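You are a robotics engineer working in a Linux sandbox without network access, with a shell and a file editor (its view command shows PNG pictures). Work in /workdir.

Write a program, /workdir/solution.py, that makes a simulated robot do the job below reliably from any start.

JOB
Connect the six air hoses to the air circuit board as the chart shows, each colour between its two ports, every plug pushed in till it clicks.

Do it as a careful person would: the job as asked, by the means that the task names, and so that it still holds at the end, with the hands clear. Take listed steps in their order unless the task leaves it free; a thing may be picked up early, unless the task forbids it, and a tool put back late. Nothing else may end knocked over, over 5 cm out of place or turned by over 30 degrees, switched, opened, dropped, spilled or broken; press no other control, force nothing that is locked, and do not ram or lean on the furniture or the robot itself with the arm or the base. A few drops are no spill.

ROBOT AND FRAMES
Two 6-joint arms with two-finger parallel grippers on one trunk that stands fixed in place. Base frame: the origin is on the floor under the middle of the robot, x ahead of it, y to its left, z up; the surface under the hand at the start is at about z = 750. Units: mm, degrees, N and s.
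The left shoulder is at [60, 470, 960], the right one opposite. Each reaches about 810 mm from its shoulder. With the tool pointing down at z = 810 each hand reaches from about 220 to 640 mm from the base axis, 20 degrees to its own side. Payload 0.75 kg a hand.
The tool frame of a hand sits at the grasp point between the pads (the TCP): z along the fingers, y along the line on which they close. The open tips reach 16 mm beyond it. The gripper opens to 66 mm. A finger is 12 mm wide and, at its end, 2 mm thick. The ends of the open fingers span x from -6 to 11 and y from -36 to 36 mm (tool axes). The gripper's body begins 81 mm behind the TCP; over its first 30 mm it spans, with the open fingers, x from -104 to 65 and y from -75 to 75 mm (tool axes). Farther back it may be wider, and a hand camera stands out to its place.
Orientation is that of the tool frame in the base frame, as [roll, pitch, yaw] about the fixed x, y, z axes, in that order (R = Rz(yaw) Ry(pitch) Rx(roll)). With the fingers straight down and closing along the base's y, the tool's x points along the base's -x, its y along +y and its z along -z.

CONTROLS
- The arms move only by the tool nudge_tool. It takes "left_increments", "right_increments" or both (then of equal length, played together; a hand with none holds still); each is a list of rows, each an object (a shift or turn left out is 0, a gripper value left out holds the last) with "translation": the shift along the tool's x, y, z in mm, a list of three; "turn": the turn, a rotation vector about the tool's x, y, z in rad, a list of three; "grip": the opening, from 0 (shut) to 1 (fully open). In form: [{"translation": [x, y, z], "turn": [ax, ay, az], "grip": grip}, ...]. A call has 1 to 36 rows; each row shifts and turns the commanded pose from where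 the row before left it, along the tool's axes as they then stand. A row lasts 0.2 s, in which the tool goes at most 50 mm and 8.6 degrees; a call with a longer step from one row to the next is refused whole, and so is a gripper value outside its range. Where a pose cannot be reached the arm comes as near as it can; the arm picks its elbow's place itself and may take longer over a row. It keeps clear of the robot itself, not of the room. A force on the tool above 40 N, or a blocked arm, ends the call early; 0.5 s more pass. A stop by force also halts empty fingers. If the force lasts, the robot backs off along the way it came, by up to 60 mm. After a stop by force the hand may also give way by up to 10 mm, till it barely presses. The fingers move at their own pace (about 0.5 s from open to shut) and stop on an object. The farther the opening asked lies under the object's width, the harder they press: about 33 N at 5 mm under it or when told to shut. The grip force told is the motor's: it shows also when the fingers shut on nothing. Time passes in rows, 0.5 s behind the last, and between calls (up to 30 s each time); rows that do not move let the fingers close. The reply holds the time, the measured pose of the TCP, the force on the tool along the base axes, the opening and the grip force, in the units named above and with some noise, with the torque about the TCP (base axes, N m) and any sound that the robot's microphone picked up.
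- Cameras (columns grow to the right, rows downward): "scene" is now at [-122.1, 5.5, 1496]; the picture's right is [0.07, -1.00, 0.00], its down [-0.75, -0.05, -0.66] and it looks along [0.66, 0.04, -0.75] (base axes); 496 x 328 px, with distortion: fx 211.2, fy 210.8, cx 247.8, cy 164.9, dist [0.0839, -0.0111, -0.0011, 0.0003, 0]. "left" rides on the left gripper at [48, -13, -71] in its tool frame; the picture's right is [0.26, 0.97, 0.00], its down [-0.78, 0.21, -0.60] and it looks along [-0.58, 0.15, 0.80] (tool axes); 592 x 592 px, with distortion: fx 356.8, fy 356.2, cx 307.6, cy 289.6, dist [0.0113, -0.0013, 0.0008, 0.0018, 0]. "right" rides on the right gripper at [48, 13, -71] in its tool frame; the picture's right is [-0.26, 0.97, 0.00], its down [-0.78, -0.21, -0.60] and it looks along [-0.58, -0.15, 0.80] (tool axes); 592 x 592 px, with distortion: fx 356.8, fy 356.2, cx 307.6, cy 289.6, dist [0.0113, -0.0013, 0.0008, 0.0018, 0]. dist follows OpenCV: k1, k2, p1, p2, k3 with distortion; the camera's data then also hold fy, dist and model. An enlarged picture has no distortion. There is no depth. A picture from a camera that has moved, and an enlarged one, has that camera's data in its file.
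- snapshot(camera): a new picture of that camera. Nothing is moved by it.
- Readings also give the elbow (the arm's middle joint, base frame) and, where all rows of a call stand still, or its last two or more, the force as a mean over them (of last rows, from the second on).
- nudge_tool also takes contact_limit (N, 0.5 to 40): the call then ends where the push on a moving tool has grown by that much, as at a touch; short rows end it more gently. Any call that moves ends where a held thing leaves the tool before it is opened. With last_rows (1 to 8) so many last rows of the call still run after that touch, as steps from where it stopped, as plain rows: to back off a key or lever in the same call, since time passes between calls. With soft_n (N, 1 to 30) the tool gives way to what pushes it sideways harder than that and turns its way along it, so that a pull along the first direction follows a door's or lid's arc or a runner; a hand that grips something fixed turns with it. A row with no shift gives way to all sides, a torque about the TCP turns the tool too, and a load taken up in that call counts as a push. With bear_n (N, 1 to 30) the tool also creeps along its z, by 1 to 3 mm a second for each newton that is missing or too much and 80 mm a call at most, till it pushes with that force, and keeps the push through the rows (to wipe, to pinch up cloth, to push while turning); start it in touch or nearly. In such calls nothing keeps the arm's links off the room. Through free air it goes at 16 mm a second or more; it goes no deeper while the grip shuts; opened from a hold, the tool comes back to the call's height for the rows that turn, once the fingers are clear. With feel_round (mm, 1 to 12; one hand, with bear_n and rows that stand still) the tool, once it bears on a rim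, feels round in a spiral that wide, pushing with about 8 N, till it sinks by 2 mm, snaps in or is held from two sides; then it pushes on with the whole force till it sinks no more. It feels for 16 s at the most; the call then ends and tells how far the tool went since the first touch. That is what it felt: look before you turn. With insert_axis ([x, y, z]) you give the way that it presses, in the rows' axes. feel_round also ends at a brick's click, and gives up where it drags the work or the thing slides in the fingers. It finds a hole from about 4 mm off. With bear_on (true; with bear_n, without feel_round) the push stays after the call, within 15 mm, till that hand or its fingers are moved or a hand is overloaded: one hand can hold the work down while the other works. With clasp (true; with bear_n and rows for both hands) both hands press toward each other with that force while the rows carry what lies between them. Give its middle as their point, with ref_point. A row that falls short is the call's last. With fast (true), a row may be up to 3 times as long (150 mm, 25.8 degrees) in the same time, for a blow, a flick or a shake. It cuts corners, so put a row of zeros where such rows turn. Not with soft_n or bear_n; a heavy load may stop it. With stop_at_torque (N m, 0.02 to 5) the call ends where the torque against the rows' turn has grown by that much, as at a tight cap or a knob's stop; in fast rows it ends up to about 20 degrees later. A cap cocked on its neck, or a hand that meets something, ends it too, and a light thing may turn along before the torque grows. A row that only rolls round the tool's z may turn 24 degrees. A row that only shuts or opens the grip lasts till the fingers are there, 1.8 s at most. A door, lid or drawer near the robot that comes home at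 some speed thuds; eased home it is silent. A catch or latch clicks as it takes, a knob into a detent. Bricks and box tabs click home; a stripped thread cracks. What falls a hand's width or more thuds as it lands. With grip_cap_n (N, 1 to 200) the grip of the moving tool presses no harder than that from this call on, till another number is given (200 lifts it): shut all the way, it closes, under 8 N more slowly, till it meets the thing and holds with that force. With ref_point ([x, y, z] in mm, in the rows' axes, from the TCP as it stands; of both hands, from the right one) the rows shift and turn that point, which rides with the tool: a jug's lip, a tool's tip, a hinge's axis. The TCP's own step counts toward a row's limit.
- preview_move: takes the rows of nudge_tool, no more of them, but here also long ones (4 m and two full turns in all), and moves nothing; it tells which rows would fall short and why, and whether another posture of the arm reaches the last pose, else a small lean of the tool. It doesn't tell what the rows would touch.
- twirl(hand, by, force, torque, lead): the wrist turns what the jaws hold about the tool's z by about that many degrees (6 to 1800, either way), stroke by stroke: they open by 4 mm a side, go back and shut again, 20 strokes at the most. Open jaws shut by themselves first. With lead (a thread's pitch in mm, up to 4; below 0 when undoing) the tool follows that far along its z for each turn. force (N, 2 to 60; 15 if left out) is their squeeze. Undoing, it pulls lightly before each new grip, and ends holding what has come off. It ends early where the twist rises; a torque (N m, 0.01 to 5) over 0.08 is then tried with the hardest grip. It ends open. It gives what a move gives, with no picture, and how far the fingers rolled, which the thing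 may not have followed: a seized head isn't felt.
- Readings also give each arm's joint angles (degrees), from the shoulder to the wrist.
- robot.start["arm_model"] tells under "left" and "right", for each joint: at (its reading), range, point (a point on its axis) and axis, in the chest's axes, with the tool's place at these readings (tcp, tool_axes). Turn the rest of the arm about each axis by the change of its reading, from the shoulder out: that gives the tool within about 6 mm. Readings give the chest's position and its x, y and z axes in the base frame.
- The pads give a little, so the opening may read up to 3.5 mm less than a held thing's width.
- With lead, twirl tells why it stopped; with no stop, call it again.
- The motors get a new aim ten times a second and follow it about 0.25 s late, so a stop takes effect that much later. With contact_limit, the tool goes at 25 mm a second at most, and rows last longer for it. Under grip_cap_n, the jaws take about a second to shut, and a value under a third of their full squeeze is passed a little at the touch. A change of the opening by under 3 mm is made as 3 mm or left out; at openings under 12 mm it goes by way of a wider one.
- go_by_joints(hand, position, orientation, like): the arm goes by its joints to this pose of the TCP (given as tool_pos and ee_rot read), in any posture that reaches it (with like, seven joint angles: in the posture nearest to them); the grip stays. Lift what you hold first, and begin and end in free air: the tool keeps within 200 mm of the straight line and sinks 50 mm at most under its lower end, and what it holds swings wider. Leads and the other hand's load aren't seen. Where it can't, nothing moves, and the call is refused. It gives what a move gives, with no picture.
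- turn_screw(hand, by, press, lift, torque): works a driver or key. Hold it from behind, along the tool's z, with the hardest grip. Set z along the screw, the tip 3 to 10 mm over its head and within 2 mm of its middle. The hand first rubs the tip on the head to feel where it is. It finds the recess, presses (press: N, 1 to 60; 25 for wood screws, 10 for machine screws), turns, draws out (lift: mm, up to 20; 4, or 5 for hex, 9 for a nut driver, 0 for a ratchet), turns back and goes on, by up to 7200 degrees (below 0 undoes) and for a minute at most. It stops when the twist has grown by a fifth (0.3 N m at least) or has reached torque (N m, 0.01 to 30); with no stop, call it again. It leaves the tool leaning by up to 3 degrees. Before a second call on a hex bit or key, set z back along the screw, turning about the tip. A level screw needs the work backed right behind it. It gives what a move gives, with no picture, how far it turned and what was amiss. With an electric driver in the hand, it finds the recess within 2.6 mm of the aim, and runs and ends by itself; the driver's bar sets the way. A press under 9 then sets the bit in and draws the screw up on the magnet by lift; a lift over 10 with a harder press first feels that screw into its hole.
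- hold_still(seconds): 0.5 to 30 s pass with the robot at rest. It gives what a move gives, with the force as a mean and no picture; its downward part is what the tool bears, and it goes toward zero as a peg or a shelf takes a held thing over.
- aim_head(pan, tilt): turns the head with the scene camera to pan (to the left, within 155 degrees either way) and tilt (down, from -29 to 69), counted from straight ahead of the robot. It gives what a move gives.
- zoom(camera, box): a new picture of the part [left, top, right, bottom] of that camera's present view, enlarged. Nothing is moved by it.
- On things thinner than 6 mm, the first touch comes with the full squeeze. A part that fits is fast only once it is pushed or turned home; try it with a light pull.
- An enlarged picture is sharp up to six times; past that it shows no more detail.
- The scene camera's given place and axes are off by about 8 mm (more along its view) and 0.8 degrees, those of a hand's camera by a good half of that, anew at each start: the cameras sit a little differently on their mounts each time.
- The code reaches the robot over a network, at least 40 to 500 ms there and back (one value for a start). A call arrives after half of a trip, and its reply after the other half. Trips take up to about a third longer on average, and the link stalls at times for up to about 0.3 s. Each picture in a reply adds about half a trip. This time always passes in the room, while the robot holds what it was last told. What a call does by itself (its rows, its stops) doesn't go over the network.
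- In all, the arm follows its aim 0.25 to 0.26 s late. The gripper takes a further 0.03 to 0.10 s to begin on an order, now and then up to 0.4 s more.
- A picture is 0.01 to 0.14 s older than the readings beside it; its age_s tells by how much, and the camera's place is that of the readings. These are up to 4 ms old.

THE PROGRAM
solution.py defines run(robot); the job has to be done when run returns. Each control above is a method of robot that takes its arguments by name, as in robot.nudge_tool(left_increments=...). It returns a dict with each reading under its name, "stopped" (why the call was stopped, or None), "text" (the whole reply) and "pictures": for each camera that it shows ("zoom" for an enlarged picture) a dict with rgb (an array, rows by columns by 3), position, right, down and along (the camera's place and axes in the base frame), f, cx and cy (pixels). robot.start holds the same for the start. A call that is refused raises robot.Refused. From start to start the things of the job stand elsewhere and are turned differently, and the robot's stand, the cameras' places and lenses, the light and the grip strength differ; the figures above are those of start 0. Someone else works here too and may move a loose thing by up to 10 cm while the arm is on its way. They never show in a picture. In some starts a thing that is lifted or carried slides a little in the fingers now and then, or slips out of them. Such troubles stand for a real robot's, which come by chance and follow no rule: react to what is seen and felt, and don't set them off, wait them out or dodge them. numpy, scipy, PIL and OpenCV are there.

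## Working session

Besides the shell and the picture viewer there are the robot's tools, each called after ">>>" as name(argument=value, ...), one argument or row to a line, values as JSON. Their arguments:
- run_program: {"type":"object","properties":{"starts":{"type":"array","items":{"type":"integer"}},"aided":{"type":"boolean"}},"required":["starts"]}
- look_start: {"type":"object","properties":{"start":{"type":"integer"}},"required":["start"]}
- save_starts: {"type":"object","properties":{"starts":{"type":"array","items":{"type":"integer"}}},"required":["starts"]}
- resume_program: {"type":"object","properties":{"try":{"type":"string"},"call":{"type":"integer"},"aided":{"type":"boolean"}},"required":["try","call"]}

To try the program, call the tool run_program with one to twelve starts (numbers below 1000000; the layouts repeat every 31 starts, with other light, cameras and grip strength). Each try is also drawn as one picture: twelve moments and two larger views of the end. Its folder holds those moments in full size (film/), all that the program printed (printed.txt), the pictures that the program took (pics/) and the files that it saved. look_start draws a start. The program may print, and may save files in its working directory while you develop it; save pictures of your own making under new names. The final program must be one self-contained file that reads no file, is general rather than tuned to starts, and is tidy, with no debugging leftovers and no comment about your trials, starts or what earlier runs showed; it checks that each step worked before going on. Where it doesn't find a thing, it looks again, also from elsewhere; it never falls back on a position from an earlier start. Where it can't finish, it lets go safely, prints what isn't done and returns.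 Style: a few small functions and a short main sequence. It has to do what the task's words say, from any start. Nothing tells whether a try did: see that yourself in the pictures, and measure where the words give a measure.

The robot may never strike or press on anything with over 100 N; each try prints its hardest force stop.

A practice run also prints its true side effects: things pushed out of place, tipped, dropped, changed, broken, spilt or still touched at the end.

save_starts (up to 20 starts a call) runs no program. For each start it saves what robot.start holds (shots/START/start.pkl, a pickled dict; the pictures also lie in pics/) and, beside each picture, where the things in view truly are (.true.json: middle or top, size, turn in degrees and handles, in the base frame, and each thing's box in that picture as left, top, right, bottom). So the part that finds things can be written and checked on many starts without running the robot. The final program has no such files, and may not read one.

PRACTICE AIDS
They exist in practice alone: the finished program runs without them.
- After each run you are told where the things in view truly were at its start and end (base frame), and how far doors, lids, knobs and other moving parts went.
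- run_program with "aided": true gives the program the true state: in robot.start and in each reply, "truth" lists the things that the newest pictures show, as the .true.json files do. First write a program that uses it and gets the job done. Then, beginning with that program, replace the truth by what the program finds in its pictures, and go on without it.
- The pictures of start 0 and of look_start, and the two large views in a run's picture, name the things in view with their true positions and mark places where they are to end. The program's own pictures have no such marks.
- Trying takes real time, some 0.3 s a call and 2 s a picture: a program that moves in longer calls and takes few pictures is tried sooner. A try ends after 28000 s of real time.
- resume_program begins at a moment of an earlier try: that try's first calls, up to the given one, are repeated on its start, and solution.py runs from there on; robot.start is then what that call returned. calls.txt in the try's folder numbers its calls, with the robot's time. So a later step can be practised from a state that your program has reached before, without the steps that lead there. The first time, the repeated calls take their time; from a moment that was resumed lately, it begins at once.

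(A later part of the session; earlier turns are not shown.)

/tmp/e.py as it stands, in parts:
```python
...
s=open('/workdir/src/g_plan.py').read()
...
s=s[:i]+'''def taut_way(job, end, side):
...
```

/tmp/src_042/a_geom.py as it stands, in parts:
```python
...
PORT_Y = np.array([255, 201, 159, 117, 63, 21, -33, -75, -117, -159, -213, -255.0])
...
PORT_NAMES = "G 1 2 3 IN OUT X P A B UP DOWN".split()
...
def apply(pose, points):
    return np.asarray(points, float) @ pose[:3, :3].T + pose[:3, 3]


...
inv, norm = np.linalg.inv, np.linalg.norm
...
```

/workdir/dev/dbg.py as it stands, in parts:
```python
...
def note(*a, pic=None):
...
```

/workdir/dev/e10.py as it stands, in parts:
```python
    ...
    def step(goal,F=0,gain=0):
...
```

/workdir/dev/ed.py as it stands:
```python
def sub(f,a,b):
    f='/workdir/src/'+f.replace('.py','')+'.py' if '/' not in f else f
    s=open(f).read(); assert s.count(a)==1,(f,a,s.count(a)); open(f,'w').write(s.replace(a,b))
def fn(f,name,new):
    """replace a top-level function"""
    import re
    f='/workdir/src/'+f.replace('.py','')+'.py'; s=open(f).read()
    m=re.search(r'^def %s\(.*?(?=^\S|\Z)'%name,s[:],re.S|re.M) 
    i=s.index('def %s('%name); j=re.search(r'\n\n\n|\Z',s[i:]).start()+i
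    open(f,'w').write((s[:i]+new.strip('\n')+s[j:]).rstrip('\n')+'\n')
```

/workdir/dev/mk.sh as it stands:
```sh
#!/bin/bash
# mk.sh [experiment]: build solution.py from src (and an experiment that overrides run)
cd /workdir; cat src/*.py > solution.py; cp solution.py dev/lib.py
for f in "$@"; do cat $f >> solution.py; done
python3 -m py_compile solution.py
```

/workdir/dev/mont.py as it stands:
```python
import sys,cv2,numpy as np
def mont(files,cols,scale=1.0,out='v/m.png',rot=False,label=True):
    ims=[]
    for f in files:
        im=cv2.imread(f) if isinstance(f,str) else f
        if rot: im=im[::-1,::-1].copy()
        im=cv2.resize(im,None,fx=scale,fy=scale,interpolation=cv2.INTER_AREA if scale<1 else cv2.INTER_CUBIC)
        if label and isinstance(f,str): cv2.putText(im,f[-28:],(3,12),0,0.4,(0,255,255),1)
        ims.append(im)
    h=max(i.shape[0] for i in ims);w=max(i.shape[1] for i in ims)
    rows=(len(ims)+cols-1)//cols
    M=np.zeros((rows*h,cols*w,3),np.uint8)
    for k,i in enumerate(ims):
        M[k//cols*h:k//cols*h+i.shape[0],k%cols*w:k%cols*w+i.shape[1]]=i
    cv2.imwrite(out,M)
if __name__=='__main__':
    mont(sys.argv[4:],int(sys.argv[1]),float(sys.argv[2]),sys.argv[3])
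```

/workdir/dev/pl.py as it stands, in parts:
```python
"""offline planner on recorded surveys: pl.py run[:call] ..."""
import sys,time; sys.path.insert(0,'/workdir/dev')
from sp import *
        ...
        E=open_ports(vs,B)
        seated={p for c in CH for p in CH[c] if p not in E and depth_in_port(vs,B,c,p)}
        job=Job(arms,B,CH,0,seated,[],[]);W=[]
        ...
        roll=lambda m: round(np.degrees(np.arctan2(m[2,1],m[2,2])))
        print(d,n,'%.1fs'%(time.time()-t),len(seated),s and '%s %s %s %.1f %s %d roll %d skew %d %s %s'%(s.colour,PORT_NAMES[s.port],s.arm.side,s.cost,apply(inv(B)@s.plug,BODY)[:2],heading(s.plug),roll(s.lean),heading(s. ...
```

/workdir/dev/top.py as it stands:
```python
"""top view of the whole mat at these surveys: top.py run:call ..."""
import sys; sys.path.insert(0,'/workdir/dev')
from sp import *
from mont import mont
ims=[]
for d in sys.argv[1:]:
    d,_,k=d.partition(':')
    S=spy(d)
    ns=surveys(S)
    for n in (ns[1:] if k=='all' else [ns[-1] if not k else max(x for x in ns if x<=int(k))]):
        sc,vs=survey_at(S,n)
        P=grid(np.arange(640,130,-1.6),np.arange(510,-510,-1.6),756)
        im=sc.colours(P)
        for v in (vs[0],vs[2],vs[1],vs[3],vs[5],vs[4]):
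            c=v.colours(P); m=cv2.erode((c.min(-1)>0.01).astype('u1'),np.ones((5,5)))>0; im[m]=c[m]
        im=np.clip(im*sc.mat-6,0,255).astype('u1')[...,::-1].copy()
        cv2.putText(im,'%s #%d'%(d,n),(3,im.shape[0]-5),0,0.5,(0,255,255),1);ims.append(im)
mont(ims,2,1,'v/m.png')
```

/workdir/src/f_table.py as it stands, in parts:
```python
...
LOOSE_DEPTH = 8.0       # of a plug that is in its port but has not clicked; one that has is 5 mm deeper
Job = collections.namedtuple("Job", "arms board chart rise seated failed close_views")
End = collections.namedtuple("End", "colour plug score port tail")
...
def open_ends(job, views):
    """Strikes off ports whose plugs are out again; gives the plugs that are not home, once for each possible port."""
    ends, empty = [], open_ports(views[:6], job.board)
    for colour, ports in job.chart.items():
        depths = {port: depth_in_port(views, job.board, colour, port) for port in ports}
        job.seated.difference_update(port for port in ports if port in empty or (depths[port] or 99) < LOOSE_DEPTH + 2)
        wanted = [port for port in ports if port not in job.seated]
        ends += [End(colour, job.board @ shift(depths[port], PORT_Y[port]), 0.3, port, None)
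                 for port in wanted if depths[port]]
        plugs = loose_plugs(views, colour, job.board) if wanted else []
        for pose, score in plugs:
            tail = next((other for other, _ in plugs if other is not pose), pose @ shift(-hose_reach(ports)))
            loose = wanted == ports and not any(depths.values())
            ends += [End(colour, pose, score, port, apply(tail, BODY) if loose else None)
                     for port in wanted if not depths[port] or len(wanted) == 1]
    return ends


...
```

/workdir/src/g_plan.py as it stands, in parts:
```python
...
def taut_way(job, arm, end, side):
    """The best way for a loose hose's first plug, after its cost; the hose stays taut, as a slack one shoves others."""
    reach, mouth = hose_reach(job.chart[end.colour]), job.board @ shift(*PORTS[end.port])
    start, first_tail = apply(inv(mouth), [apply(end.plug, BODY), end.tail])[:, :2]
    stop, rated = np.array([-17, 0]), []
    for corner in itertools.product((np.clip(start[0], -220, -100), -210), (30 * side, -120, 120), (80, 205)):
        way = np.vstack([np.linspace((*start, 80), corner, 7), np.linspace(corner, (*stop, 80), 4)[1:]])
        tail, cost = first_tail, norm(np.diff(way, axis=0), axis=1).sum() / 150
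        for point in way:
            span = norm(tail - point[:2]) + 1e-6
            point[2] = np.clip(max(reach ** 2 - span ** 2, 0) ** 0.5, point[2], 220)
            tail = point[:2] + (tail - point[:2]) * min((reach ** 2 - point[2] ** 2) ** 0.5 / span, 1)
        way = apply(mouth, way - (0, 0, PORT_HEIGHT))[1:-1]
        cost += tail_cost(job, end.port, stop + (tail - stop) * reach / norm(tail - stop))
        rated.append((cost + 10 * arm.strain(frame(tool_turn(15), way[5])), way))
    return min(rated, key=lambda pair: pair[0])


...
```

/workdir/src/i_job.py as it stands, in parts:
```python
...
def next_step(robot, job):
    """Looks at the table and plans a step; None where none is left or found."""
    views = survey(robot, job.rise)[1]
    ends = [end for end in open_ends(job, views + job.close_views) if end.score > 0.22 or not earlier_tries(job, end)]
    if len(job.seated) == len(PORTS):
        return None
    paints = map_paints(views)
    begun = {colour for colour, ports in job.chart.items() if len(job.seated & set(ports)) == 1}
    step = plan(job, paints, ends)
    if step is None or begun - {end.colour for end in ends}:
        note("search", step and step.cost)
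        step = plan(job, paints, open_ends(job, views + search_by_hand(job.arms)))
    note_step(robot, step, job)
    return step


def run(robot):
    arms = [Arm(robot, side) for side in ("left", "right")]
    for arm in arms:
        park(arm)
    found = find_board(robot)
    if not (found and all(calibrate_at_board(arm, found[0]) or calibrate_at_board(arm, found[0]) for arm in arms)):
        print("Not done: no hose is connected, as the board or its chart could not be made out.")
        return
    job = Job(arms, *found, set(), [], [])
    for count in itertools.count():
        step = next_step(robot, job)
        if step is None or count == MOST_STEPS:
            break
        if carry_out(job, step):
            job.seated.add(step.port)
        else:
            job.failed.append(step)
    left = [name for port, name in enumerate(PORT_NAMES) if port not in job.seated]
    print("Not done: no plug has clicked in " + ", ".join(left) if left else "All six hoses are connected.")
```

```bash
cd /workdir && cat > /tmp/e3.py <<'EOF'
import sys; sys.path.insert(0,'/workdir/dev')
from ed import *
sub('f_table','''        job.seated.difference_update(port for port in ports if port in empty or (depths[port] or 99) < LOOSE_DEPTH + 2)
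''','''        for port in job.seated.keys() & ports:
            first = job.seated[port] = job.seated[port] or depths[port]
            if port in empty or depths[port] and depths[port] < max(first - 1.5, LOOSE_DEPTH + 2):
                note("STRUCK", PORT_NAMES[port], first, depths[port], port in empty)
                del job.seated[port]
''')
sub('f_table','''Job = collections''','''# In a job, `seated` tells for each port whose plug has clicked how deep that plug first showed in it.
Job = collections''')
sub('i_job','job.seated & set(ports)','job.seated.keys() & ports')
sub('i_job','job.seated.add(step.port)','job.seated[step.port] = None')
sub('i_job','Job(arms, *found, set(), [], [])','Job(arms, *found, {}, [], [])')
sub('/workdir/dev/pl.py','seated={p for c','seated={p:None for c')
sub('/workdir/dev/pl.py',"(s.via[:,2]-750).astype(int) if len(s.via) else ''","(apply(inv(B),s.via[5])-(0,PORT_Y[s.port],-42)).astype(int) if len(s.via) else ''")
EOF
python3 /tmp/e3.py; dev/mk.sh dev/dbg.py; time python3 dev/pl.py 042_start17 042_start13 | cut -c1-170
```

```text
042_start17 34 10.2s 0 yellow 2 left 6.4 [-42.5 228. ] 82 roll -10 skew 0 0 [-99 120  80] ora47 red55 gre53 blu30 yel22 bla32
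042_start17 91 10.2s 1 yellow IN left 4.2 [-94.7 -21. ] -56 roll 0 skew 0 -10  ora47 red55 gre53 blu55 yel0 bla32
042_start17 144 10.0s 2 black G left 2.0 [-113.9  285.2] 87 roll 0 skew 0 0 [-113   30  205] ora47 red55 gre53 blu30 bla32
042_start17 196 9.7s 3 black 1 left 4.0 [-126.2  114. ] -72 roll 0 skew 0 0  ora47 red55 gre53 blu30 bla0
042_start17 262 10.2s 1 black 1 left 3.5 [-185.2  183.7] -102 roll 0 skew 0 0  ora47 red55 gre53 blu56 yel37 bla0
042_start17 314 7.8s 2 blue P right 6.0 [ -96.9 -145.5] -82 roll 0 skew 0 0 [-100 -120   80] ora47 red55 gre53 blu31 yel63
042_start17 364 6.9s 3 blue 3 left 3.9 [-158.  165.] 75 roll 0 skew 0 -10  ora47 red55 gre53 blu0 yel38
042_start17 414 5.6s 4 yellow IN left 8.0 [-138.7  120.1] -108 roll 0 skew 0 -10 [-138  120  220] ora47 red55 gre53 yel38
042_start17 464 5.4s 5 yellow IN left 4.7 [-56.1 287. ] -3 roll 10 skew 0 -10  ora47 red55 gre53 yel0
042_start17 520 5.2s 6 orange UP right 3.8 [-259.3 -274.3] -106 roll 0 skew 0 0 [-210  -29  149] ora47 red55 gre53
042_start17 569 4.9s 7 orange B right 1.6 [-204.1 -102.2] 129 roll 0 skew 0 0  ora0 red55 gre53
042_start17 620 4.3s 8 red DOWN right 5.8 [-310.  -155.6] -105 roll -10 skew 0 0 [-210  -30   80] red55 gre53
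042_start17 670 3.7s 9 red A right 1.6 [-237.1  -93.3] 108 roll 0 skew 0 0  red0 gre53
042_start17 721 3.2s 10 green X left 12.1 [-291.9  121.8] -106 roll 0 skew 0 RELAY  gre53
042_start17 772 2.9s 11 green X right 9.8 [-223.4  -62.2] -148 roll -20 skew 28 0  gre0
042_start17 806 2.8s 11 green X right 2.8 [-196.5  -42.6] -108 roll -10 skew 0 10  gre0
042_start17 856 2.1s 12 None 
042_start13 34 10.5s 0 yellow 2 left 5.0 [-51.5 147.8] 87 roll 0 skew 0 10 [-100  120  205] ora41 red47 gre73 blu22 yel21 bla52
042_start13 90 11.0s 1 yellow IN left 4.5 [-82.5 -20.9] -54 roll 0 skew 0 0  ora41 red47 gre73 blu47 yel0 bla52
042_start13 142 10.8s 2 blue 3 left 5.0 [-142.   139.5] 94 roll 0 skew 0 0 [-210  120  205] ora41 red47 gre73 blu22 bla52
042_start13 192 10.0s 3 blue P left 1.2 [ -71.3 -137.2] -56 roll 0 skew 0 0  ora41 red47 gre73 blu0 bla52
042_start13 248 8.7s 4 orange UP right 2.8 [-155.6 -279.6] -85 roll 0 skew 0 0 [-155  -30  144] ora41 red47 gre73 bla52
042_start13 300 8.4s 5 orange B right 4.0 [-180.8  -80.1] 115 roll 0 skew 0 0  ora0 red47 gre73 bla52
042_start13 395 7.3s 6 red DOWN right 3.1 [-192.8 -253.9] -85 roll 0 skew 0 0 [-192  -30   80] red47 gre73 bla52
042_start13 452 6.6s 7 red A right 1.8 [-205.6  -79. ] 91 roll 0 skew 0 0  red0 gre73 bla52
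042_start13 508 5.9s 8 black G left 4.3 [-219.5  211.1] 75 roll 0 skew 0 0 [-210   29   80] gre73 bla52
042_start13 560 5.8s 9 black 1 left 0.4 [-226.9  179.2] -151 roll 0 skew 0 10  gre18 bla0
042_start13 612 3.2s 10 green OUT left 5.3 [-16.2 390.1] 111 roll 0 skew 0 0 [-210   30  205] gre18
042_start13 665 3.1s 11 green X left 11.9 [-179.5  129.8] 94 roll -20 skew 28 0  gre0
042_start13 688 3.2s 11 green X left 11.7 [-179.5  129.8] 94 roll -20 skew 28 0  gre0
042_start13 711 3.1s 11 green X left 11.9 [-179.5  129.8] 94 roll -20 skew 28 0  gre0
042_start13 734 3.3s 11 green X left 11.8 [-179.5  129.8] 94 roll -20 skew 28 0  gre0
042_start13 757 3.0s 11 green X left 11.8 [-179.5  129.8] 94 roll -20 skew 28 0  gre0
042_start13 782 3.2s 11 green X left 11.7 [-179.5  129.8] 94 roll -20 skew 28 0  gre0
042_start13 805 3.3s 11 green X left 11.7 [-179.5  129.8] 94 roll -20 skew 28 0  gre0
042_start13 828 3.3s 11 green X left 11.9 [-179.5  129.8] 94 roll -20 skew 28 0  gre0
042_start13 851 3.0s 11 green X left 11.8 [-179.5  129.8] 94 roll -20 skew 28 0  gre0
042_start13 874 3.0s 11 green X left 11.8 [-179.5  129.8] 94 roll -20 skew 28 0  gre0
042_start13 897 3.2s 11 green X left 11.8 [-179.5  129.8] 94 roll -20 skew 28 0  gre0
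042_start13 920 3.4s 11 green X left 11.7 [-179.5  129.8] 94 roll -20 skew 28 0  gre0
042_start13 943 3.3s 11 green X left 11.9 [-179.5  129.8] 94 roll -20 skew 28 0  gre0
042_start13 966 3.6s 11 green X left 11.8 [-179.5  129.8] 94 roll -20 skew 28 0  gre0
042_start13 989 3.3s 11 green X left 11.8 [-179.5  129.8] 94 roll -20 skew 28 0  gre0
042_start13 1012 3.2s 11 green X left 11.8 [-179.5  129.8] 94 roll -20 skew 28 0  gre0
042_start13 1035 3.2s 11 green X left 11.8 [-179.5  129.8] 94 roll -20 skew 28 0  gre0
042_start13 1058 3.3s 11 green X left 11.8 [-179.5  129.8] 94 roll -20 skew 28 0  gre0
042_start13 1081 3.2s 11 green X left 11.7 [-179.5  129.8] 94 roll -20 skew 28 0  gre0
042_start13 1104 3.3s 11 green X left 11.9 [-179.5  129.8] 94 roll -20 skew 28 0  gre0
042_start13 1127 3.4s 11 green X left 11.9 [-179.5  129.8] 94 roll -20 skew 28 0  gre0
042_start13 1150 3.3s 11 green X left 11.7 [-179.5  129.8] 94 roll -20 skew 28 0  gre0
042_start13 1173 3.3s 11 green X left 11.9 [-179.5  129.8] 94 roll -20 skew 28 0  gre0
042_start13 1196 3.2s 11 green X left 11.8 [-179.5  129.8] 94 roll -20 skew 28 0  gre0
042_start13 1219 3.2s 11 green X left 11.9 [-179.5  129.8] 94 roll -20 skew 28 0  gre0
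042_start13 1251 3.1s 11 green X left 1.0 [-162.8  -65.9] -114 roll 0 skew 0 0  gre0
real	5m49.465s
user	5m42.166s
sys	0m5.837s
```

```bash
cd /workdir && cat > /tmp/e4.py <<'EOF'
import sys; sys.path.insert(0,'/workdir/dev')
from ed import *
sub('g_plan','''    stop, rated = np.array([-17, 0]), []
    for corner in itertools.product((np.clip(start[0], -220, -100), -210), (30 * side, -120, 120), (80, 205)):
''','''    stop, rated = np.array([-17, 0]), []
    sideways = np.clip((30 * side, -120, 120), -290 - PORT_Y[end.port], 290 - PORT_Y[end.port])
    for corner in itertools.product((np.clip(start[0], -220, -100), -210), sideways, (80, 205)):
''')
EOF
python3 /tmp/e4.py; dev/mk.sh dev/dbg.py; rm -rf /tmp/src_043; cp -r src /tmp/src_043
```

```text
(no output)
```

>>> run_program(
  starts=[19,21,24,25,29,30,13,17],
  aided=true,
)

```text
start 19: the program ran to its end; ended at 832 s after 673 calls; force stops 1, the hardest at 40 N; side effects: none; picture: runs/043_start19/film.png
truly, at the start (base frame, mm): green air hose middle [253.0, 174.0, 753.0]; green hose plug middle [294.0, 288.0, 756.0], turned 167.0 degrees; green hose plug middle [212.0, 60.0, 756.0], turned -140.0 degrees; orange air hose middle [289.0, -61.0, 753.0]; orange hose plug middle [260.0, 56.0, 756.0], turned 3.0 degrees; orange hose plug middle [316.0, -179.0, 756.0], turned -163.0 degrees; red air hose middle [263.0, -156.0, 753.0]; red hose plug middle [216.0, -7.0, 756.0], turned -166.0 degrees; red hose plug middle [309.0, -305.0, 756.0], turned 174.0 degrees; black air hose middle [324.0, 86.0, 753.0]; black hose plug middle [311.0, 207.0, 756.0], turned -167.0 degrees; black hose plug middle [336.0, -34.0, 756.0], turned -114.0 degrees; blue air hose middle [415.0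, -56.0, 753.0]; blue hose plug middle [455.0, 120.0, 756.0], turned 169.0 degrees; blue hose plug middle [375.0, -233.0, 756.0], turned 165.0 degrees; yellow air hose middle [430.0, 111.0, 754.0]
truly, at the end (base frame, mm): green air hose middle [431.0, -24.0, 785.0]; green hose plug middle [497.0, 11.0, 792.0], turned -93.0 degrees; green hose plug middle [497.0, -43.0, 792.0], turned 83.0 degrees; orange air hose middle [429.0, -199.0, 788.0]; orange hose plug middle [497.0, -169.0, 792.0], turned -111.0 degrees; orange hose plug middle [497.0, -224.0, 792.0], turned -42.0 degrees; red air hose middle [418.0, -200.0, 783.0]; red hose plug middle [497.0, -127.0, 792.0], turned -141.0 degrees; red hose plug middle [497.0, -266.0, 792.0], turned -79.0 degrees; black air hose middle [430.0, 212.0, 785.0]; blue air hose middle [423.0, 33.0, 783.0]; blue hose plug middle [497.0, 108.0, 792.0], turned -118.0 degrees; blue hose plug middle [497.0, -85.0, 792.0], turned -92.0 degrees; yellow air hose middle [425.0, 88.0, 781.0]; yellow hose plug middle [497.0, 53.0, 792.0], turned -89.0 degrees; red sample lipstick middle [318.0, -439.0, 789.0], turned -90.0 degrees
All six hoses are connected.

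start 21: the program ran to its end; ended at 1168 s after 822 calls; force stops 1, the hardest at 40 N; side effects: none; picture: runs/043_start21/film.png
truly, at the start (base frame, mm): green air hose middle [253.0, 142.0, 753.0]; green hose plug middle [252.0, 263.0, 756.0], turned -173.0 degrees; green hose plug middle [253.0, 21.0, 756.0], turned -120.0 degrees; orange air hose middle [330.0, -212.0, 753.0]; orange hose plug middle [367.0, -97.0, 756.0], turned -28.0 degrees; orange hose plug middle [293.0, -327.0, 756.0], turned 166.0 degrees; red air hose middle [294.0, -151.0, 753.0]; red hose plug middle [342.0, -3.0, 756.0], turned 159.0 degrees; red hose plug middle [246.0, -299.0, 756.0], turned 139.0 degrees; black air hose middle [486.0, 197.0, 753.0]; black hose plug middle [454.0, 314.0, 756.0], turned -158.0 degrees; black hose plug middle [517.0, 80.0, 756.0], turned -105.0 degrees; blue air hose middle [439.0, -137.0, 753.0]; blue hose plug middle [422.0, 42.0, 756.0], turned -169.0 degrees; blue hose plug middle [440.0, -318.0, 756.0], turned 180.0 degrees; yellow air hose middle [458.0, 9.0, 753.0]
truly, at the end (base frame, mm): green air hose middle [479.0, -67.0, 788.0]; green hose plug middle [547.0, -39.0, 792.0], turned 101.0 degrees; green hose plug middle [547.0, -94.0, 792.0], turned 23.0 degrees; orange air hose middle [479.0, -242.0, 791.0]; orange hose plug middle [547.0, -219.0, 792.0], turned -90.0 degrees; orange hose plug middle [546.0, -274.0, 792.0], turned -90.0 degrees; red air hose middle [468.0, -251.0, 784.0]; red hose plug middle [547.0, -178.0, 792.0], turned -93.0 degrees; red hose plug middle [547.0, -316.0, 792.0], turned -36.0 degrees; black air hose middle [485.0, 161.0, 775.0]; black hose plug middle [547.0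, 196.0, 792.0], turned 99.0 degrees; black hose plug middle [547.0, 142.0, 792.0], turned -88.0 degrees; blue air hose middle [462.0, -43.0, 776.0]; blue hose plug middle [547.0, 58.0, 792.0], turned -86.0 degrees; blue hose plug middle [547.0, -136.0, 792.0], turned -91.0 degrees; yellow air hose middle [488.0, 156.0, 793.0]
Not done: no plug has clicked in IN

start 24: the program ran to its end; ended at 880 s after 712 calls; force stops 0; side effects: none; picture: runs/043_start24/film.png
truly, at the start (base frame, mm): green air hose middle [263.0, 150.0, 753.0]; green hose plug middle [248.0, 270.0, 756.0], turned -167.0 degrees; green hose plug middle [276.0, 29.0, 756.0], turned -113.0 degrees; orange air hose middle [342.0, -211.0, 753.0]; orange hose plug middle [298.0, -98.0, 756.0], turned 30.0 degrees; orange hose plug middle [384.0, -324.0, 756.0], turned -156.0 degrees; red air hose middle [351.0, -105.0, 754.0]; red hose plug middle [364.0, 51.0, 756.0], turned -4.0 degrees; red hose plug middle [325.0, -259.0, 756.0], turned 172.0 degrees; black air hose middle [466.0, 147.0, 753.0]; black hose plug middle [435.0, 264.0, 756.0], turned -159.0 degrees; black hose plug middle [497.0, 30.0, 756.0], turned -110.0 degrees; blue air hose middle [430.0, -163.0, 753.0]; blue hose plug middle [412.0, 17.0, 756.0], turned -175.0 degrees; blue hose plug middle [448.0, -343.0, 756.0], turned -176.0 degrees; yellow air hose middle [458.0, 57.0, 753.0]
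truly, at the end (base frame, mm): green air hose middle [480.0, -71.0, 782.0]; green hose plug middle [547.0, -39.0, 792.0], turned -88.0 degrees; green hose plug middle [547.0, -94.0, 792.0], turned -90.0 degrees; orange air hose middle [479.0, -248.0, 787.0]; orange hose plug middle [547.0, -219.0, 792.0], turned -133.0 degrees; orange hose plug middle [547.0, -274.0, 792.0], turned 100.0 degrees; red air hose middle [468.0, -251.0, 783.0]; red hose plug middle [547.0, -177.0, 792.0], turned 95.0 degrees; red hose plug middle [547.0, -316.0, 792.0], turned 90.0 degrees; black air hose middle [480.0, 163.0, 786.0]; blue air hose middle [464.0, -44.0, 777.0]; blue hose plug middle [547.0, 58.0, 792.0], turned -91.0 degrees; blue hose plug middle [547.0, -136.0, 792.0], turned 104.0 degrees; yellow air hose middle [471.0, 48.0, 783.0]; yellow hose plug middle [547.0, 100.0, 792.0], turned -62.0 degrees; yellow hose plug middle [547.0, 3.0, 792.0], turned -88.0 degrees
All six hoses are connected.

start 25: the program ran to its end; ended at 23 s after 40 calls; force stops 0; side effects: none; picture: runs/043_start25/film.png
truly, at the start (base frame, mm): green air hose middle [304.0, 316.0, 753.0]; green hose plug middle [354.0, 427.0, 756.0], turned 162.0 degrees; green hose plug middle [254.0, 206.0, 756.0], turned -144.0 degrees; orange air hose middle [282.0, -65.0, 753.0]; orange hose plug middle [282.0, 56.0, 756.0], turned -11.0 degrees; orange hose plug middle [281.0, -186.0, 756.0], turned -176.0 degrees; red air hose middle [321.0, -8.0, 753.0]; red hose plug middle [314.0, 147.0, 756.0], turned 179.0 degrees; red hose plug middle [328.0, -164.0, 756.0], turned 159.0 degrees; black air hose middle [424.0, 276.0, 753.0]; black hose plug middle [452.0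, 393.0, 756.0], turned 173.0 degrees; black hose plug middle [396.0, 158.0, 756.0], turned -133.0 degrees; blue air hose middle [469.0, 14.0, 753.0]; blue hose plug middle [437.0, 192.0, 756.0], turned -171.0 degrees; blue hose plug middle [501.0, -165.0, 756.0], turned -171.0 degrees; yellow air hose middle [512.0, 138.0, 753.0]
truly, at the end (base frame, mm): green air hose middle [304.0, 316.0, 753.0]; green hose plug middle [354.0, 427.0, 756.0], turned 162.0 degrees; green hose plug middle [254.0, 206.0, 756.0], turned -144.0 degrees; orange air hose middle [282.0, -65.0, 753.0]; orange hose plug middle [282.0, 56.0, 756.0], turned -11.0 degrees; orange hose plug middle [281.0, -186.0, 756.0], turned -176.0 degrees; red air hose middle [321.0, -8.0, 753.0]; red hose plug middle [314.0, 147.0, 756.0], turned 179.0 degrees; red hose plug middle [328.0, -164.0, 756.0], turned 159.0 degrees; black air hose middle [424.0, 276.0, 753.0]; black hose plug middle [452.0, 393.0, 756.0], turned 173.0 degrees; black hose plug middle [396.0, 158.0, 756.0], turned -133.0 degrees; blue air hose middle [469.0, 14.0, 753.0]; blue hose plug middle [437.0, 192.0, 756.0], turned -171.0 degrees; blue hose plug middle [501.0, -165.0, 756.0], turned -171.0 degrees; yellow air hose middle [512.0, 138.0, 753.0]
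Not done: no hose is connected, as the board or its chart could not be made out.

start 29: the program ran to its end; ended at 862 s after 698 calls; force stops 2, the hardest at 40 N; side effects: none; picture: runs/043_start29/film.png
truly, at the start (base frame, mm): green air hose middle [340.0, 306.0, 753.0]; green hose plug middle [324.0, 426.0, 756.0], turned -166.0 degrees; green hose plug middle [356.0, 186.0, 756.0], turned -112.0 degrees; orange air hose middle [240.0, -21.0, 753.0]; orange hose plug middle [234.0, 100.0, 756.0], turned -8.0 degrees; orange hose plug middle [246.0, -141.0, 756.0], turned -173.0 degrees; red air hose middle [368.0, -31.0, 753.0]; red hose plug middle [336.0, 121.0, 756.0], turned -172.0 degrees; red hose plug middle [400.0, -184.0, 756.0], turned 169.0 degrees; black air hose middle [389.0, 217.0, 753.0]; black hose plug middle [388.0, 338.0, 756.0], turned -173.0 degrees; black hose plug middle [390.0, 96.0, 756.0], turned -120.0 degrees; blue air hose middle [434.0, 6.0, 753.0]; blue hose plug middle [426.0, 187.0, 756.0], turned -178.0 degrees; blue hose plug middle [441.0, -175.0, 756.0], turned -179.0 degrees; yellow air hose middle [513.0, 49.0, 753.0]
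truly, at the end (base frame, mm): green air hose middle [485.0, 29.0, 779.0]; green hose plug middle [547.0, 61.0, 792.0], turned 58.0 degrees; green hose plug middle [547.0, 6.0, 792.0], turned 86.0 degrees; orange air hose middle [479.0, -149.0, 787.0]; orange hose plug middle [547.0, -120.0, 792.0], turned 133.0 degrees; orange hose plug middle [547.0, -174.0, 792.0], turned -88.0 degrees; red air hose middle [468.0, -151.0, 782.0]; red hose plug middle [547.0, -77.0, 792.0], turned -91.0 degrees; red hose plug middle [547.0, -216.0, 792.0], turned -141.0 degrees; black air hose middle [481.0, 262.0, 784.0]; black hose plug middle [547.0, 296.0, 792.0], turned -80.0 degrees; black hose plug middle [547.0, 241.0, 792.0], turned -96.0 degrees; blue air hose middle [462.0, 58.0, 779.0]; blue hose plug middle [547.0, 158.0, 792.0], turned -89.0 degrees; blue hose plug middle [547.0, -36.0, 792.0], turned -86.0 degrees; yellow air hose middle [472.0, 150.0, 780.0]
All six hoses are connected.

start 30: the program ran to its end; ended at 863 s after 683 calls; force stops 0; side effects: none; picture: runs/043_start30/film.png
truly, at the start (base frame, mm): green air hose middle [393.0, 165.0, 753.0]; green hose plug middle [433.0, 279.0, 756.0], turned 167.0 degrees; green hose plug middle [351.0, 51.0, 756.0], turned -151.0 degrees; orange air hose middle [412.0, -301.0, 753.0]; orange hose plug middle [390.0, -182.0, 756.0], turned -1.0 degrees; orange hose plug middle [432.0, -420.0, 756.0], turned -166.0 degrees; red air hose middle [318.0, -255.0, 753.0]; red hose plug middle [318.0, -99.0, 756.0], turned 176.0 degrees; red hose plug middle [316.0, -411.0, 756.0], turned 157.0 degrees; black air hose middle [464.0, 36.0, 753.0]; black hose plug middle [421.0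, 149.0, 756.0], turned -155.0 degrees; black hose plug middle [504.0, -78.0, 756.0], turned 7.0 degrees; blue air hose middle [476.0, -170.0, 754.0]; blue hose plug middle [434.0, 6.0, 756.0], turned -75.0 degrees; blue hose plug middle [509.0, -347.0, 756.0], turned 11.0 degrees; yellow air hose middle [451.0, -72.0, 753.0]
truly, at the end (base frame, mm): green air hose middle [486.0, -125.0, 776.0]; green hose plug middle [546.0, -89.0, 792.0], turned 176.0 degrees; green hose plug middle [547.0, -144.0, 792.0], turned 104.0 degrees; orange air hose middle [479.0, -299.0, 787.0]; orange hose plug middle [547.0, -270.0, 792.0], turned -96.0 degrees; orange hose plug middle [547.0, -324.0, 792.0], turned -102.0 degrees; red air hose middle [468.0, -300.0, 781.0]; red hose plug middle [547.0, -227.0, 792.0], turned 37.0 degrees; red hose plug middle [547.0, -366.0, 792.0], turned 91.0 degrees; black air hose middle [480.0, 114.0, 786.0]; black hose plug middle [547.0, 146.0, 792.0], turned 141.0 degrees; black hose plug middle [547.0, 92.0, 792.0], turned -91.0 degrees; blue air hose middle [462.0, -93.0, 777.0]; blue hose plug middle [547.0, 7.0, 792.0], turned -88.0 degrees; blue hose plug middle [547.0, -185.0, 792.0], turned -157.0 degrees; yellow air hose middle [471.0, 4.0, 789.0]
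All six hoses are connected.

start 13: the program ran to its end; ended at 828 s after 674 calls; force stops 0; side effects: none; picture: runs/043_start13/film.png
truly, at the start (base frame, mm): green air hose middle [303.0, 343.0, 753.0]; green hose plug middle [308.0, 464.0, 756.0], turned -175.0 degrees; green hose plug middle [297.0, 222.0, 756.0], turned -81.0 degrees; orange air hose middle [342.0, -75.0, 753.0]; orange hose plug middle [332.0, 46.0, 756.0], turned -6.0 degrees; orange hose plug middle [351.0, -196.0, 756.0], turned -171.0 degrees; red air hose middle [308.0, -15.0, 753.0]; red hose plug middle [302.0, 141.0, 756.0], turned 179.0 degrees; red hose plug middle [313.0, -171.0, 756.0], turned 159.0 degrees; black air hose middle [264.0, 188.0, 753.0]; black hose plug middle [288.0, 307.0, 756.0], turned -18.0 degrees; black hose plug middle [239.0, 70.0, 756.0], turned -147.0 degrees; blue air hose middle [416.0, 58.0, 753.0]; blue hose plug middle [367.0, 233.0, 756.0], turned -165.0 degrees; blue hose plug middle [464.0, -116.0, 756.0], turned -166.0 degrees; yellow air hose middle [465.0, 103.0, 753.0]
truly, at the end (base frame, mm): green air hose middle [437.0, 83.0, 789.0]; green hose plug middle [497.0, 111.0, 792.0], turned -94.0 degrees; green hose plug middle [497.0, 56.0, 792.0], turned 90.0 degrees; orange air hose middle [429.0, -100.0, 788.0]; orange hose plug middle [497.0, -124.0, 792.0], turned -82.0 degrees; red air hose middle [418.0, -101.0, 781.0]; red hose plug middle [497.0, -28.0, 791.0], turned -81.0 degrees; red hose plug middle [497.0, -166.0, 792.0], turned -50.0 degrees; black air hose middle [430.0, 312.0, 787.0]; black hose plug middle [497.0, 346.0, 792.0], turned 112.0 degrees; blue air hose middle [411.0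, 110.0, 779.0]; blue hose plug middle [497.0, 208.0, 792.0], turned -104.0 degrees; blue hose plug middle [497.0, 15.0, 792.0], turned -93.0 degrees; yellow air hose middle [422.0, 200.0, 780.0]; yellow hose plug middle [497.0, 153.0, 792.0], turned -90.0 degrees; yellow sample lipstick middle [346.0, -395.0, 789.0], turned -90.0 degrees
All six hoses are connected.

start 17: the program ran to its end; ended at 940 s after 705 calls; force stops 1, the hardest at 40 N; side effects: none; picture: runs/043_start17/film.png
truly, at the start (base frame, mm): green air hose middle [297.0, 176.0, 753.0]; green hose plug middle [330.0, 293.0, 756.0], turned 171.0 degrees; green hose plug middle [264.0, 60.0, 756.0], turned -136.0 degrees; orange air hose middle [332.0, -224.0, 753.0]; orange hose plug middle [368.0, -109.0, 756.0], turned -28.0 degrees; orange hose plug middle [296.0, -340.0, 756.0], turned 167.0 degrees; red air hose middle [284.0, -69.0, 753.0]; red hose plug middle [322.0, 83.0, 756.0], turned 163.0 degrees; red hose plug middle [245.0, -220.0, 756.0], turned 143.0 degrees; black air hose middle [449.0, 111.0, 753.0]; black hose plug middle [445.0, 232.0, 756.0], turned -179.0 degrees; black hose plug middle [455.0, -10.0, 756.0], turned 179.0 degrees; blue air hose middle [442.0, -52.0, 753.0]; blue hose plug middle [422.0, 128.0, 756.0], turned -180.0 degrees; blue hose plug middle [465.0, -231.0, 756.0], turned -179.0 degrees; yellow air hose middle [504.0, 33.0, 753.0]
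truly, at the end (base frame, mm): green air hose middle [479.0, -67.0, 787.0]; green hose plug middle [547.0, -39.0, 792.0], turned 93.0 degrees; green hose plug middle [547.0, -94.0, 792.0], turned -79.0 degrees; orange air hose middle [479.0, -249.0, 786.0]; orange hose plug middle [547.0, -219.0, 792.0], turned -90.0 degrees; orange hose plug middle [547.0, -274.0, 792.0], turned 112.0 degrees; red air hose middle [468.0, -251.0, 784.0]; red hose plug middle [547.0, -178.0, 792.0], turned -91.0 degrees; red hose plug middle [547.0, -316.0, 792.0], turned -58.0 degrees; black air hose middle [479.0, 164.0, 787.0]; black hose plug middle [547.0, 196.0, 792.0], turned 145.0 degrees; black hose plug middle [546.0, 142.0, 792.0], turned -86.0 degrees; blue air hose middle [462.0, -42.0, 779.0]; blue hose plug middle [547.0, -136.0, 792.0], turned 90.0 degrees; yellow air hose middle [472.0, 49.0, 781.0]; yellow hose plug middle [547.0, 100.0, 792.0], turned 156.0 degrees
All six hoses are connected.
```

```bash
cd /workdir && cat runs/043_start25/notes.txt | cut -c1-200; echo; python3 dev/dg.py 043 | cut -c1-190 | head -120
```

```text
  #12 board [552.5  30.7 796.4] -0.4292710444923976 8
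  #13 chart 0.0 -0.45 [ 2  6  1  8  3  9  0  4  5 11  7 10]
  #21 board [552.6  31.5 796.1] -0.4541377241728757 9
  #22 chart 0.0 -0.743 [ 1 11  5  8  3  4  2 10  0  9  6  7]
  #30 board [552.9  30.8 796. ] -0.4403152037887883 9
  #31 chart 0.0 -0.886 [ 0  9  6 10  2 11  1  4  3  8  5  7]
  #39 board [552.1  31.2 796.6] -0.45290379752453336 9
  #40 chart 0.01 -0.432 [ 0  6  1  8  3  9  2  4  7 11  5 10]

== 043_start13 12 steps All six hoses are connected.
== 043_start17 13 steps All six hoses are connected.
#566 t=754 green X left cost 11.9 [263.4 65.9] -105 tilt 25 roll 0 RELAY seated 10 failed 0
       #569 look (([2.1, 0.1, -0. ]), 80) | #578 down -2 [0.1 1.2 3.4] [-1.7, 8.3, 18.2] | #580 STOP the force on the tool | #582 width 10.9
== 043_start19 12 steps All six hoses are connected.
#411 t=512 orange B right cost 2.1 [271.4 -121.4] 141 tilt 25 roll 0 0 seated 7 failed 0
       #414 look (([-0.1, 0.3, -0. ]), 65) | #424 down -6 [-1.3 -1.7 -1.3] [-9.5, -15.2, 16.6] | #426 STOP the force on the tool | #428 width 10.8 | #434 held [3.8 0.8 0.3 1. 0.9] 0.86 0.68 
== 043_start21 12 steps Not done: no plug has clicked in IN
#141 t=193 yellow 2 left cost 11.3 [467.5 159.2] -177 tilt 15 roll 0 0 seated 2 failed 0
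       #144 look (([-1.6, -0.3, 1.5]), 63) | #153 down -2 [-2.1 1.5 1. ] [-5.5, 3.6, 5.8] | #155 width 11.0 | #161 held [4.5 -0.4 1.1 0.7 -0.7] 0.86 0.66 | #173 STOP the force on the tool | 
#218 t=310 blue P right cost 6.2 [431. -306.2] -92 tilt 25 roll 0 0 seated 3 failed 0
       #221 look (([-0. , -1.2, -1.5]), 79) | #231 down -6 [1. 0.2 -0.5] [-7.6, -3.3, 15.3] | #233 width 11.0 | #239 held [-0.6 0.2 1.1 -0.3 -0.2] 0.93 0.81 | #252 enter [-3.8 -0.7 -0.5] [1.
#295 t=426 blue 3 left cost 3.2 [414.5 30.1] 58 tilt 15 roll -10 -10 seated 4 failed 0
       #298 look (([1.7, 0.5, 1.5]), 61) | #307 down -2 [-0.6 -2.5 3.1] [-1.9, -1.4, 10.5] | #309 width 11.0 | #315 held [0.7 0.2 -1.2 0.8 0.5] 0.93 0.83 | #328 enter [-4.1 -0.1 0. ] [1.9 0.
#369 t=536 orange UP right cost 3.9 [273.5 -309.4] -110 tilt 25 roll -10 0 seated 5 failed 0
       #372 look (([2.2, -1.9, -1.5]), 80) | #381 down -2 [-0.8 0.4 3.8] [0.7, -0.8, 23.9] | #383 width 11.0 | #389 held [-0.5 0.2 0.5 -1.2 -0.4] 0.9 0.7 | #402 enter [-5.2 -0.6 -1.1] [1.2 0
#443 t=642 orange B right cost 1.7 [333.6 -150.2] 135 tilt 25 roll 0 0 seated 6 failed 0
       #446 look (([-0.3, 0.8, -0. ]), 65) | #456 down -6 [0.6 -1.4 1.1] [-4.8, -7.8, 18.6] | #458 width 10.8 | #464 held [-0.4 0.5 0.8 0.7 0.3] 0.87 0.69 | #477 enter [-4. -0.9 -0.1] [0.7 0
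#518 t=752 red DOWN right cost 5.1 [236.4 -283.8] -110 tilt 25 roll -10 0 seated 7 failed 0
       #521 look (([1.7, -1.2, -1.5]), 47) | #530 down -2 [-0.3 0.6 3.5] [1.8, -2.5, 20.9] | #532 width 10.8 | #538 held [-0.6 -0.1 -0.5 0.1 -0.8] 0.91 0.75 | #551 enter [-3.6 -0.2 0.5] [1.2
#594 t=857 red A right cost 1.5 [335.1 -122.6] 98 tilt 25 roll 0 0 seated 8 failed 0
       #597 look (([0.3, 2. , 1.5]), 63) (([0.2, 2.3, 1.5]), 61) | #606 down -2 [0.5 -1.5 1.7] [-2.7, -4.5, 12.3] | #608 width 11.0 | #614 held [-1. 0.2 0.5 1.6 -0.2] 0.91 0.78 | #627 enter 
#668 t=958 green X right cost 11.2 [250.3 34. ] -92 tilt 15 roll 0 0 seated 9 failed 0
       #671 look (([-0.9, 0.2, 0. ]), 90) | #681 down -6 [-1.3 0.5 0.7] [4.3, 8.8, 13.1] | #683 width 11.0 | #689 held [0.9 -0.1 1.3 -0.4 -1. ] 0.93 0.82 | #702 enter [-4.4 -0.2 0.1] [2.5 0.
#745 t=1062 green OUT right cost 1.3 [317.8 -16.3] 150 tilt 25 roll 0 10 seated 10 failed 0
       #748 look (([2.1, -3.1, -1.5]), 67) | #757 down -2 [-0.2 -1.1 1.1] [-10.3, -13.2, 6.0] | #759 width 11.0 | #765 held [0.6 0.3 1.3 -0.8 -0.1] 0.88 0.78 | #778 enter [-3.7 0.1 -0.2] [1.
EP
       
== 043_start24 14 steps All six hoses are connected.
#296 t=368 blue 3 left cost 13.5 [386.1 0.7] -149 tilt -25 roll 10 RELAY REV seated 5 failed 0
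       #299 look (([0.8, 0.1, -0. ]), 67) | #308 down -2 [-0.5 1.9 2.3] [-9.2, 15.8, 9.5] | #310 width 10.8
#586 t=727 green X right cost 11.6 [284.1 26. ] -83 tilt 15 roll 10 SKEW 0 seated 10 failed 1
       #589 look (([0.8, -2.1, -1.5]), 93) | #597 down 2 [-0. 0.8 11.3] [-0.6, -1.6, 2.9]
== 043_start25 0 steps Not done: no hose is connected, as the board or its chart could not be made out.
== 043_start29 12 steps All six hoses are connected.
#200 t=247 blue 3 left cost 3.5 [396.7 192.2] 80 tilt 25 roll 0 0 seated 3 failed 0
       #203 look (([-0.4, 4.8, 7.5]), 54) | #213 down -6 [-0.1 -0.9 0.8] [-3.8, 2.9, 15.2] | #215 width 10.9 | #221 held [-1. 0.3 2.5 -3.6 0.7] 0.91 0.76 | #234 enter [-4.4 -1. -0.7] [-1.2 -
#330 t=404 red A right cost 1.6 [336.1 -46. ] 96 tilt 25 roll 0 0 seated 5 failed 0
       #333 look (([-2.6, 2. , 3. ]), 63) | #343 down -6 [1.6 -3.7 1. ] [0.6, -4.2, 15.2] | #345 width 10.9 | #351 held [-0.2 0.7 2.4 -0.4 0.7] 0.93 0.79 | #364 enter [-4. -0.5 0.2] [1.4 0.7
#643 t=788 green X left cost 5.1 [320.4 130.9] 146 tilt 35 roll -10 -10 seated 11 failed 0
       #646 look (([0.2, 2. , 1.5]), 61) | #655 down -2 [1.4 0. 3.4] [-16.5, 15.8, 13.9] | #657 width 10.9 | #664 held [-2.5 -0.4 0.7 -3.4 -0.5] 0.9 0.74 | #677 enter [-4.2 -0.5 0.1] [0.4 0.
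== 043_start30 13 steps All six hoses are connected.
#450 t=564 green X left cost 11.2 [341.3 53.4] -110 tilt 25 roll 0 RELAY seated 8 failed 0
       #453 look (([0.7, -1.2, -1.5]), 76) | #462 down -2 [0. 0. 1.1] [-10.3, 12.5, 9.9] | #464 width 10.8
```

```bash
cd /workdir && ls runs/043_start25 runs/043_start25/pics | head -70; cat dev/sp.py; tail -30 runs/043_start21/notes.txt | cut -c1-200; sed -n '/STEP #141/,/STEP #218/p' runs/043_start21/notes.txt | cut -c1-220
```

```text
runs/043_start25:
calls.txt
film
film.png
follow.pkl
notes.txt
pics
printed.txt
solution.py
spy.pkl

runs/043_start25/pics:
000_left.json
000_left.png
000_right.json
000_right.png
000_scene.json
000_scene.png
007_scene.json
007_scene.png
008_zoom.json
008_zoom.png
009_zoom.json
009_zoom.png
010_zoom.json
010_zoom.png
011_zoom.json
011_zoom.png
012_zoom.json
012_zoom.png
013_zoom.json
013_zoom.png
014_zoom.json
014_zoom.png
016_scene.json
016_scene.png
017_zoom.json
017_zoom.png
018_zoom.json
018_zoom.png
019_zoom.json
019_zoom.png
020_zoom.json
020_zoom.png
021_zoom.json
021_zoom.png
022_zoom.json
022_zoom.png
023_zoom.json
023_zoom.png
025_scene.json
025_scene.png
026_zoom.json
026_zoom.png
027_zoom.json
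027_zoom.png
028_zoom.json
028_zoom.png
029_zoom.json
029_zoom.png
030_zoom.json
030_zoom.png
031_zoom.json
031_zoom.png
032_zoom.json
032_zoom.png
034_scene.json
034_scene.png
035_zoom.json
035_zoom.png
"""helpers on a run's spy log"""
import pickle,glob,re,sys,cv2,numpy as np
from lib import *
import lib
np.set_printoptions(precision=1,suppress=True,linewidth=190)
lib.note=lambda *a,**k:None
def spy(d):
    out=[]
    with open('/workdir/runs/%s/spy.pkl'%d,'rb') as f:
        while True:
            try: out.append(pickle.load(f))
            except EOFError: return out
def picture(S,n):
    p=list(S[n][2]['pictures'].values())[0]
    return dict(p,rgb=cv2.imdecode(p['rgb'],1))
def board_of(d):
    l=[l for l in open('/workdir/runs/%s/notes.txt'%d) if ' board ' in l][-1]
    v=[float(x) for x in re.findall(r'-?\d+\.?\d*(?:e-?\d+)?',l.split('board')[1])]
    return frame(rot('z',v[3]),v[:3])  # in the uncorrected scene frame
def surveys(S):
    return [n for n,(name,kw,r) in enumerate(S) if name=='snapshot' and kw['camera']=='scene']
def survey_at(S,n):
    sc=View(picture(S,n))
    return sc,[View(picture(S,n+k),sc.mat) for k in range(1,7)]
def bgr(v): return np.clip(v.rgb*v.mat-6,0,255).astype('u1')[...,::-1].copy()
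def show(S,side,a,b):
    for n in range(a,b+1):
        name,kw,r=S[n]
        rows=kw.get(side+'_increments')
        print(n,name[:5],(len(rows),[round(sum(x.get('translation',[0]*3)[k] for x in rows),1) for k in range(3)]) if rows else '',r and (r.get('time_s'),r.get(side+'_tool_pos'),r.get(side+'_force'),r.get(side+'_gripper_width')),r and [l[:90] for l in r['text'].split('\n') if l.startswith(('heard','stopped'))])
def fol(d):
    out={}
    with open('/workdir/runs/%s/follow.pkl'%d,'rb') as f:
        while True:
            try: x=pickle.load(f); out[x[0]]=x
            except EOFError: return out
def sh(d,a,b):
    F=fol(d);print(d)
    for n in range(a,b+1):
        if n in F:
            _,side,q0,path,leads,free,extra,cmd,q,r=F[n]
            print(n,side[0],'dq',path[-1]-q0,'cmd-goal',cmd-path[-1],'err',q-path[-1],r)
  #628 heard: snap
  #630 push 16:3.3,1.3 True pull -0.1
  #644 waits {'green': 66}
  #644 search 10.485482847300792
  #668 waits {'green': 65}
STEP #668 t=958 green X right cost 11.2 [250.3  34. ] -92 tilt 15 roll 0  0  seated 9 failed 0
  #671 look (array([-0.9,  0.2,  0. ]), 90)
  #681 down -6 [-1.3  0.5  0.7] [4.3, 8.8, 13.1]
  #683 width 11.0
  #688 cal right 2 2.5 1.2 True
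  #689 held [ 0.9 -0.1  1.3 -0.4 -1. ] 0.93 0.82
  #702 enter [-4.4 -0.2  0.1] [ 2.5  0.1 -0.8] [ 5.9  0.1 -0.5]
  #705 heard: snap
  #707 push 16:0.5,0.4 18:5.3,2.4 True pull -0.1
  #721 waits {'green': 0}
  #721 search 1.2626680731773376
  #745 waits {'green': 0}
STEP #745 t=1062 green OUT right cost 1.3 [317.8 -16.3] 150 tilt 25 roll 0  10  seated 10 failed 0
  #748 look (array([ 2.1, -3.1, -1.5]), 67)
  #757 down -2 [-0.2 -1.1  1.1] [-10.3, -13.2, 6.0]
  #759 width 11.0
  #764 cal right 2 0.9 1.1 True
  #765 held [ 0.6  0.3  1.3 -0.8 -0.1] 0.88 0.78
  #778 enter [-3.7  0.1 -0.2] [1.1 0.1 0.2] [ 6.1  0.3 -0. ]
  #782 heard: snap
  #784 push 16:0.2,0.2 18:4.3,1.6 True pull 0.0
  #798 waits {}
  #798 search None
  #822 waits {}
NO STEP
STEP #141 t=193 yellow 2 left cost 11.3 [467.5 159.2] -177 tilt 15 roll 0  0  seated 2 failed 0
  #144 look (array([-1.6, -0.3,  1.5]), 63)
  #153 down -2 [-2.1  1.5  1. ] [-5.5, 3.6, 5.8]
  #155 width 11.0
  #160 cal left 2 0.7 1.9 True
  #161 held [ 4.5 -0.4  1.1  0.7 -0.7] 0.86 0.66
  #173 STOP left ['stopped in row 1 (left hand): the force on the tool passed its limit at 40 N (the readings are from after the stop); the commanded pose is now the mea']
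  #175 enter [-4.7 -0.4  0. ] [1.7 0.6 0.9] [6.6 0.  0.5]
  #178 heard: snap
  #180 push 16:0.6,0.2 18:4.9,2.0 True pull -0.1
  #194 waits {'orange': 47, 'red': 51, 'green': 66, 'blue': 35}
  #194 search 6.0474402052760965
  #218 waits {'orange': 47, 'red': 51, 'green': 65, 'blue': 34}
STEP #218 t=310 blue P right cost 6.2 [ 431.  -306.2] -92 tilt 25 roll 0  0  seated 3 failed 0
```

```bash
cd /workdir && python3 dev/top.py 043_start21:40 043_start21:141 043_start21:218 043_start21
```

```text
(no output)
```

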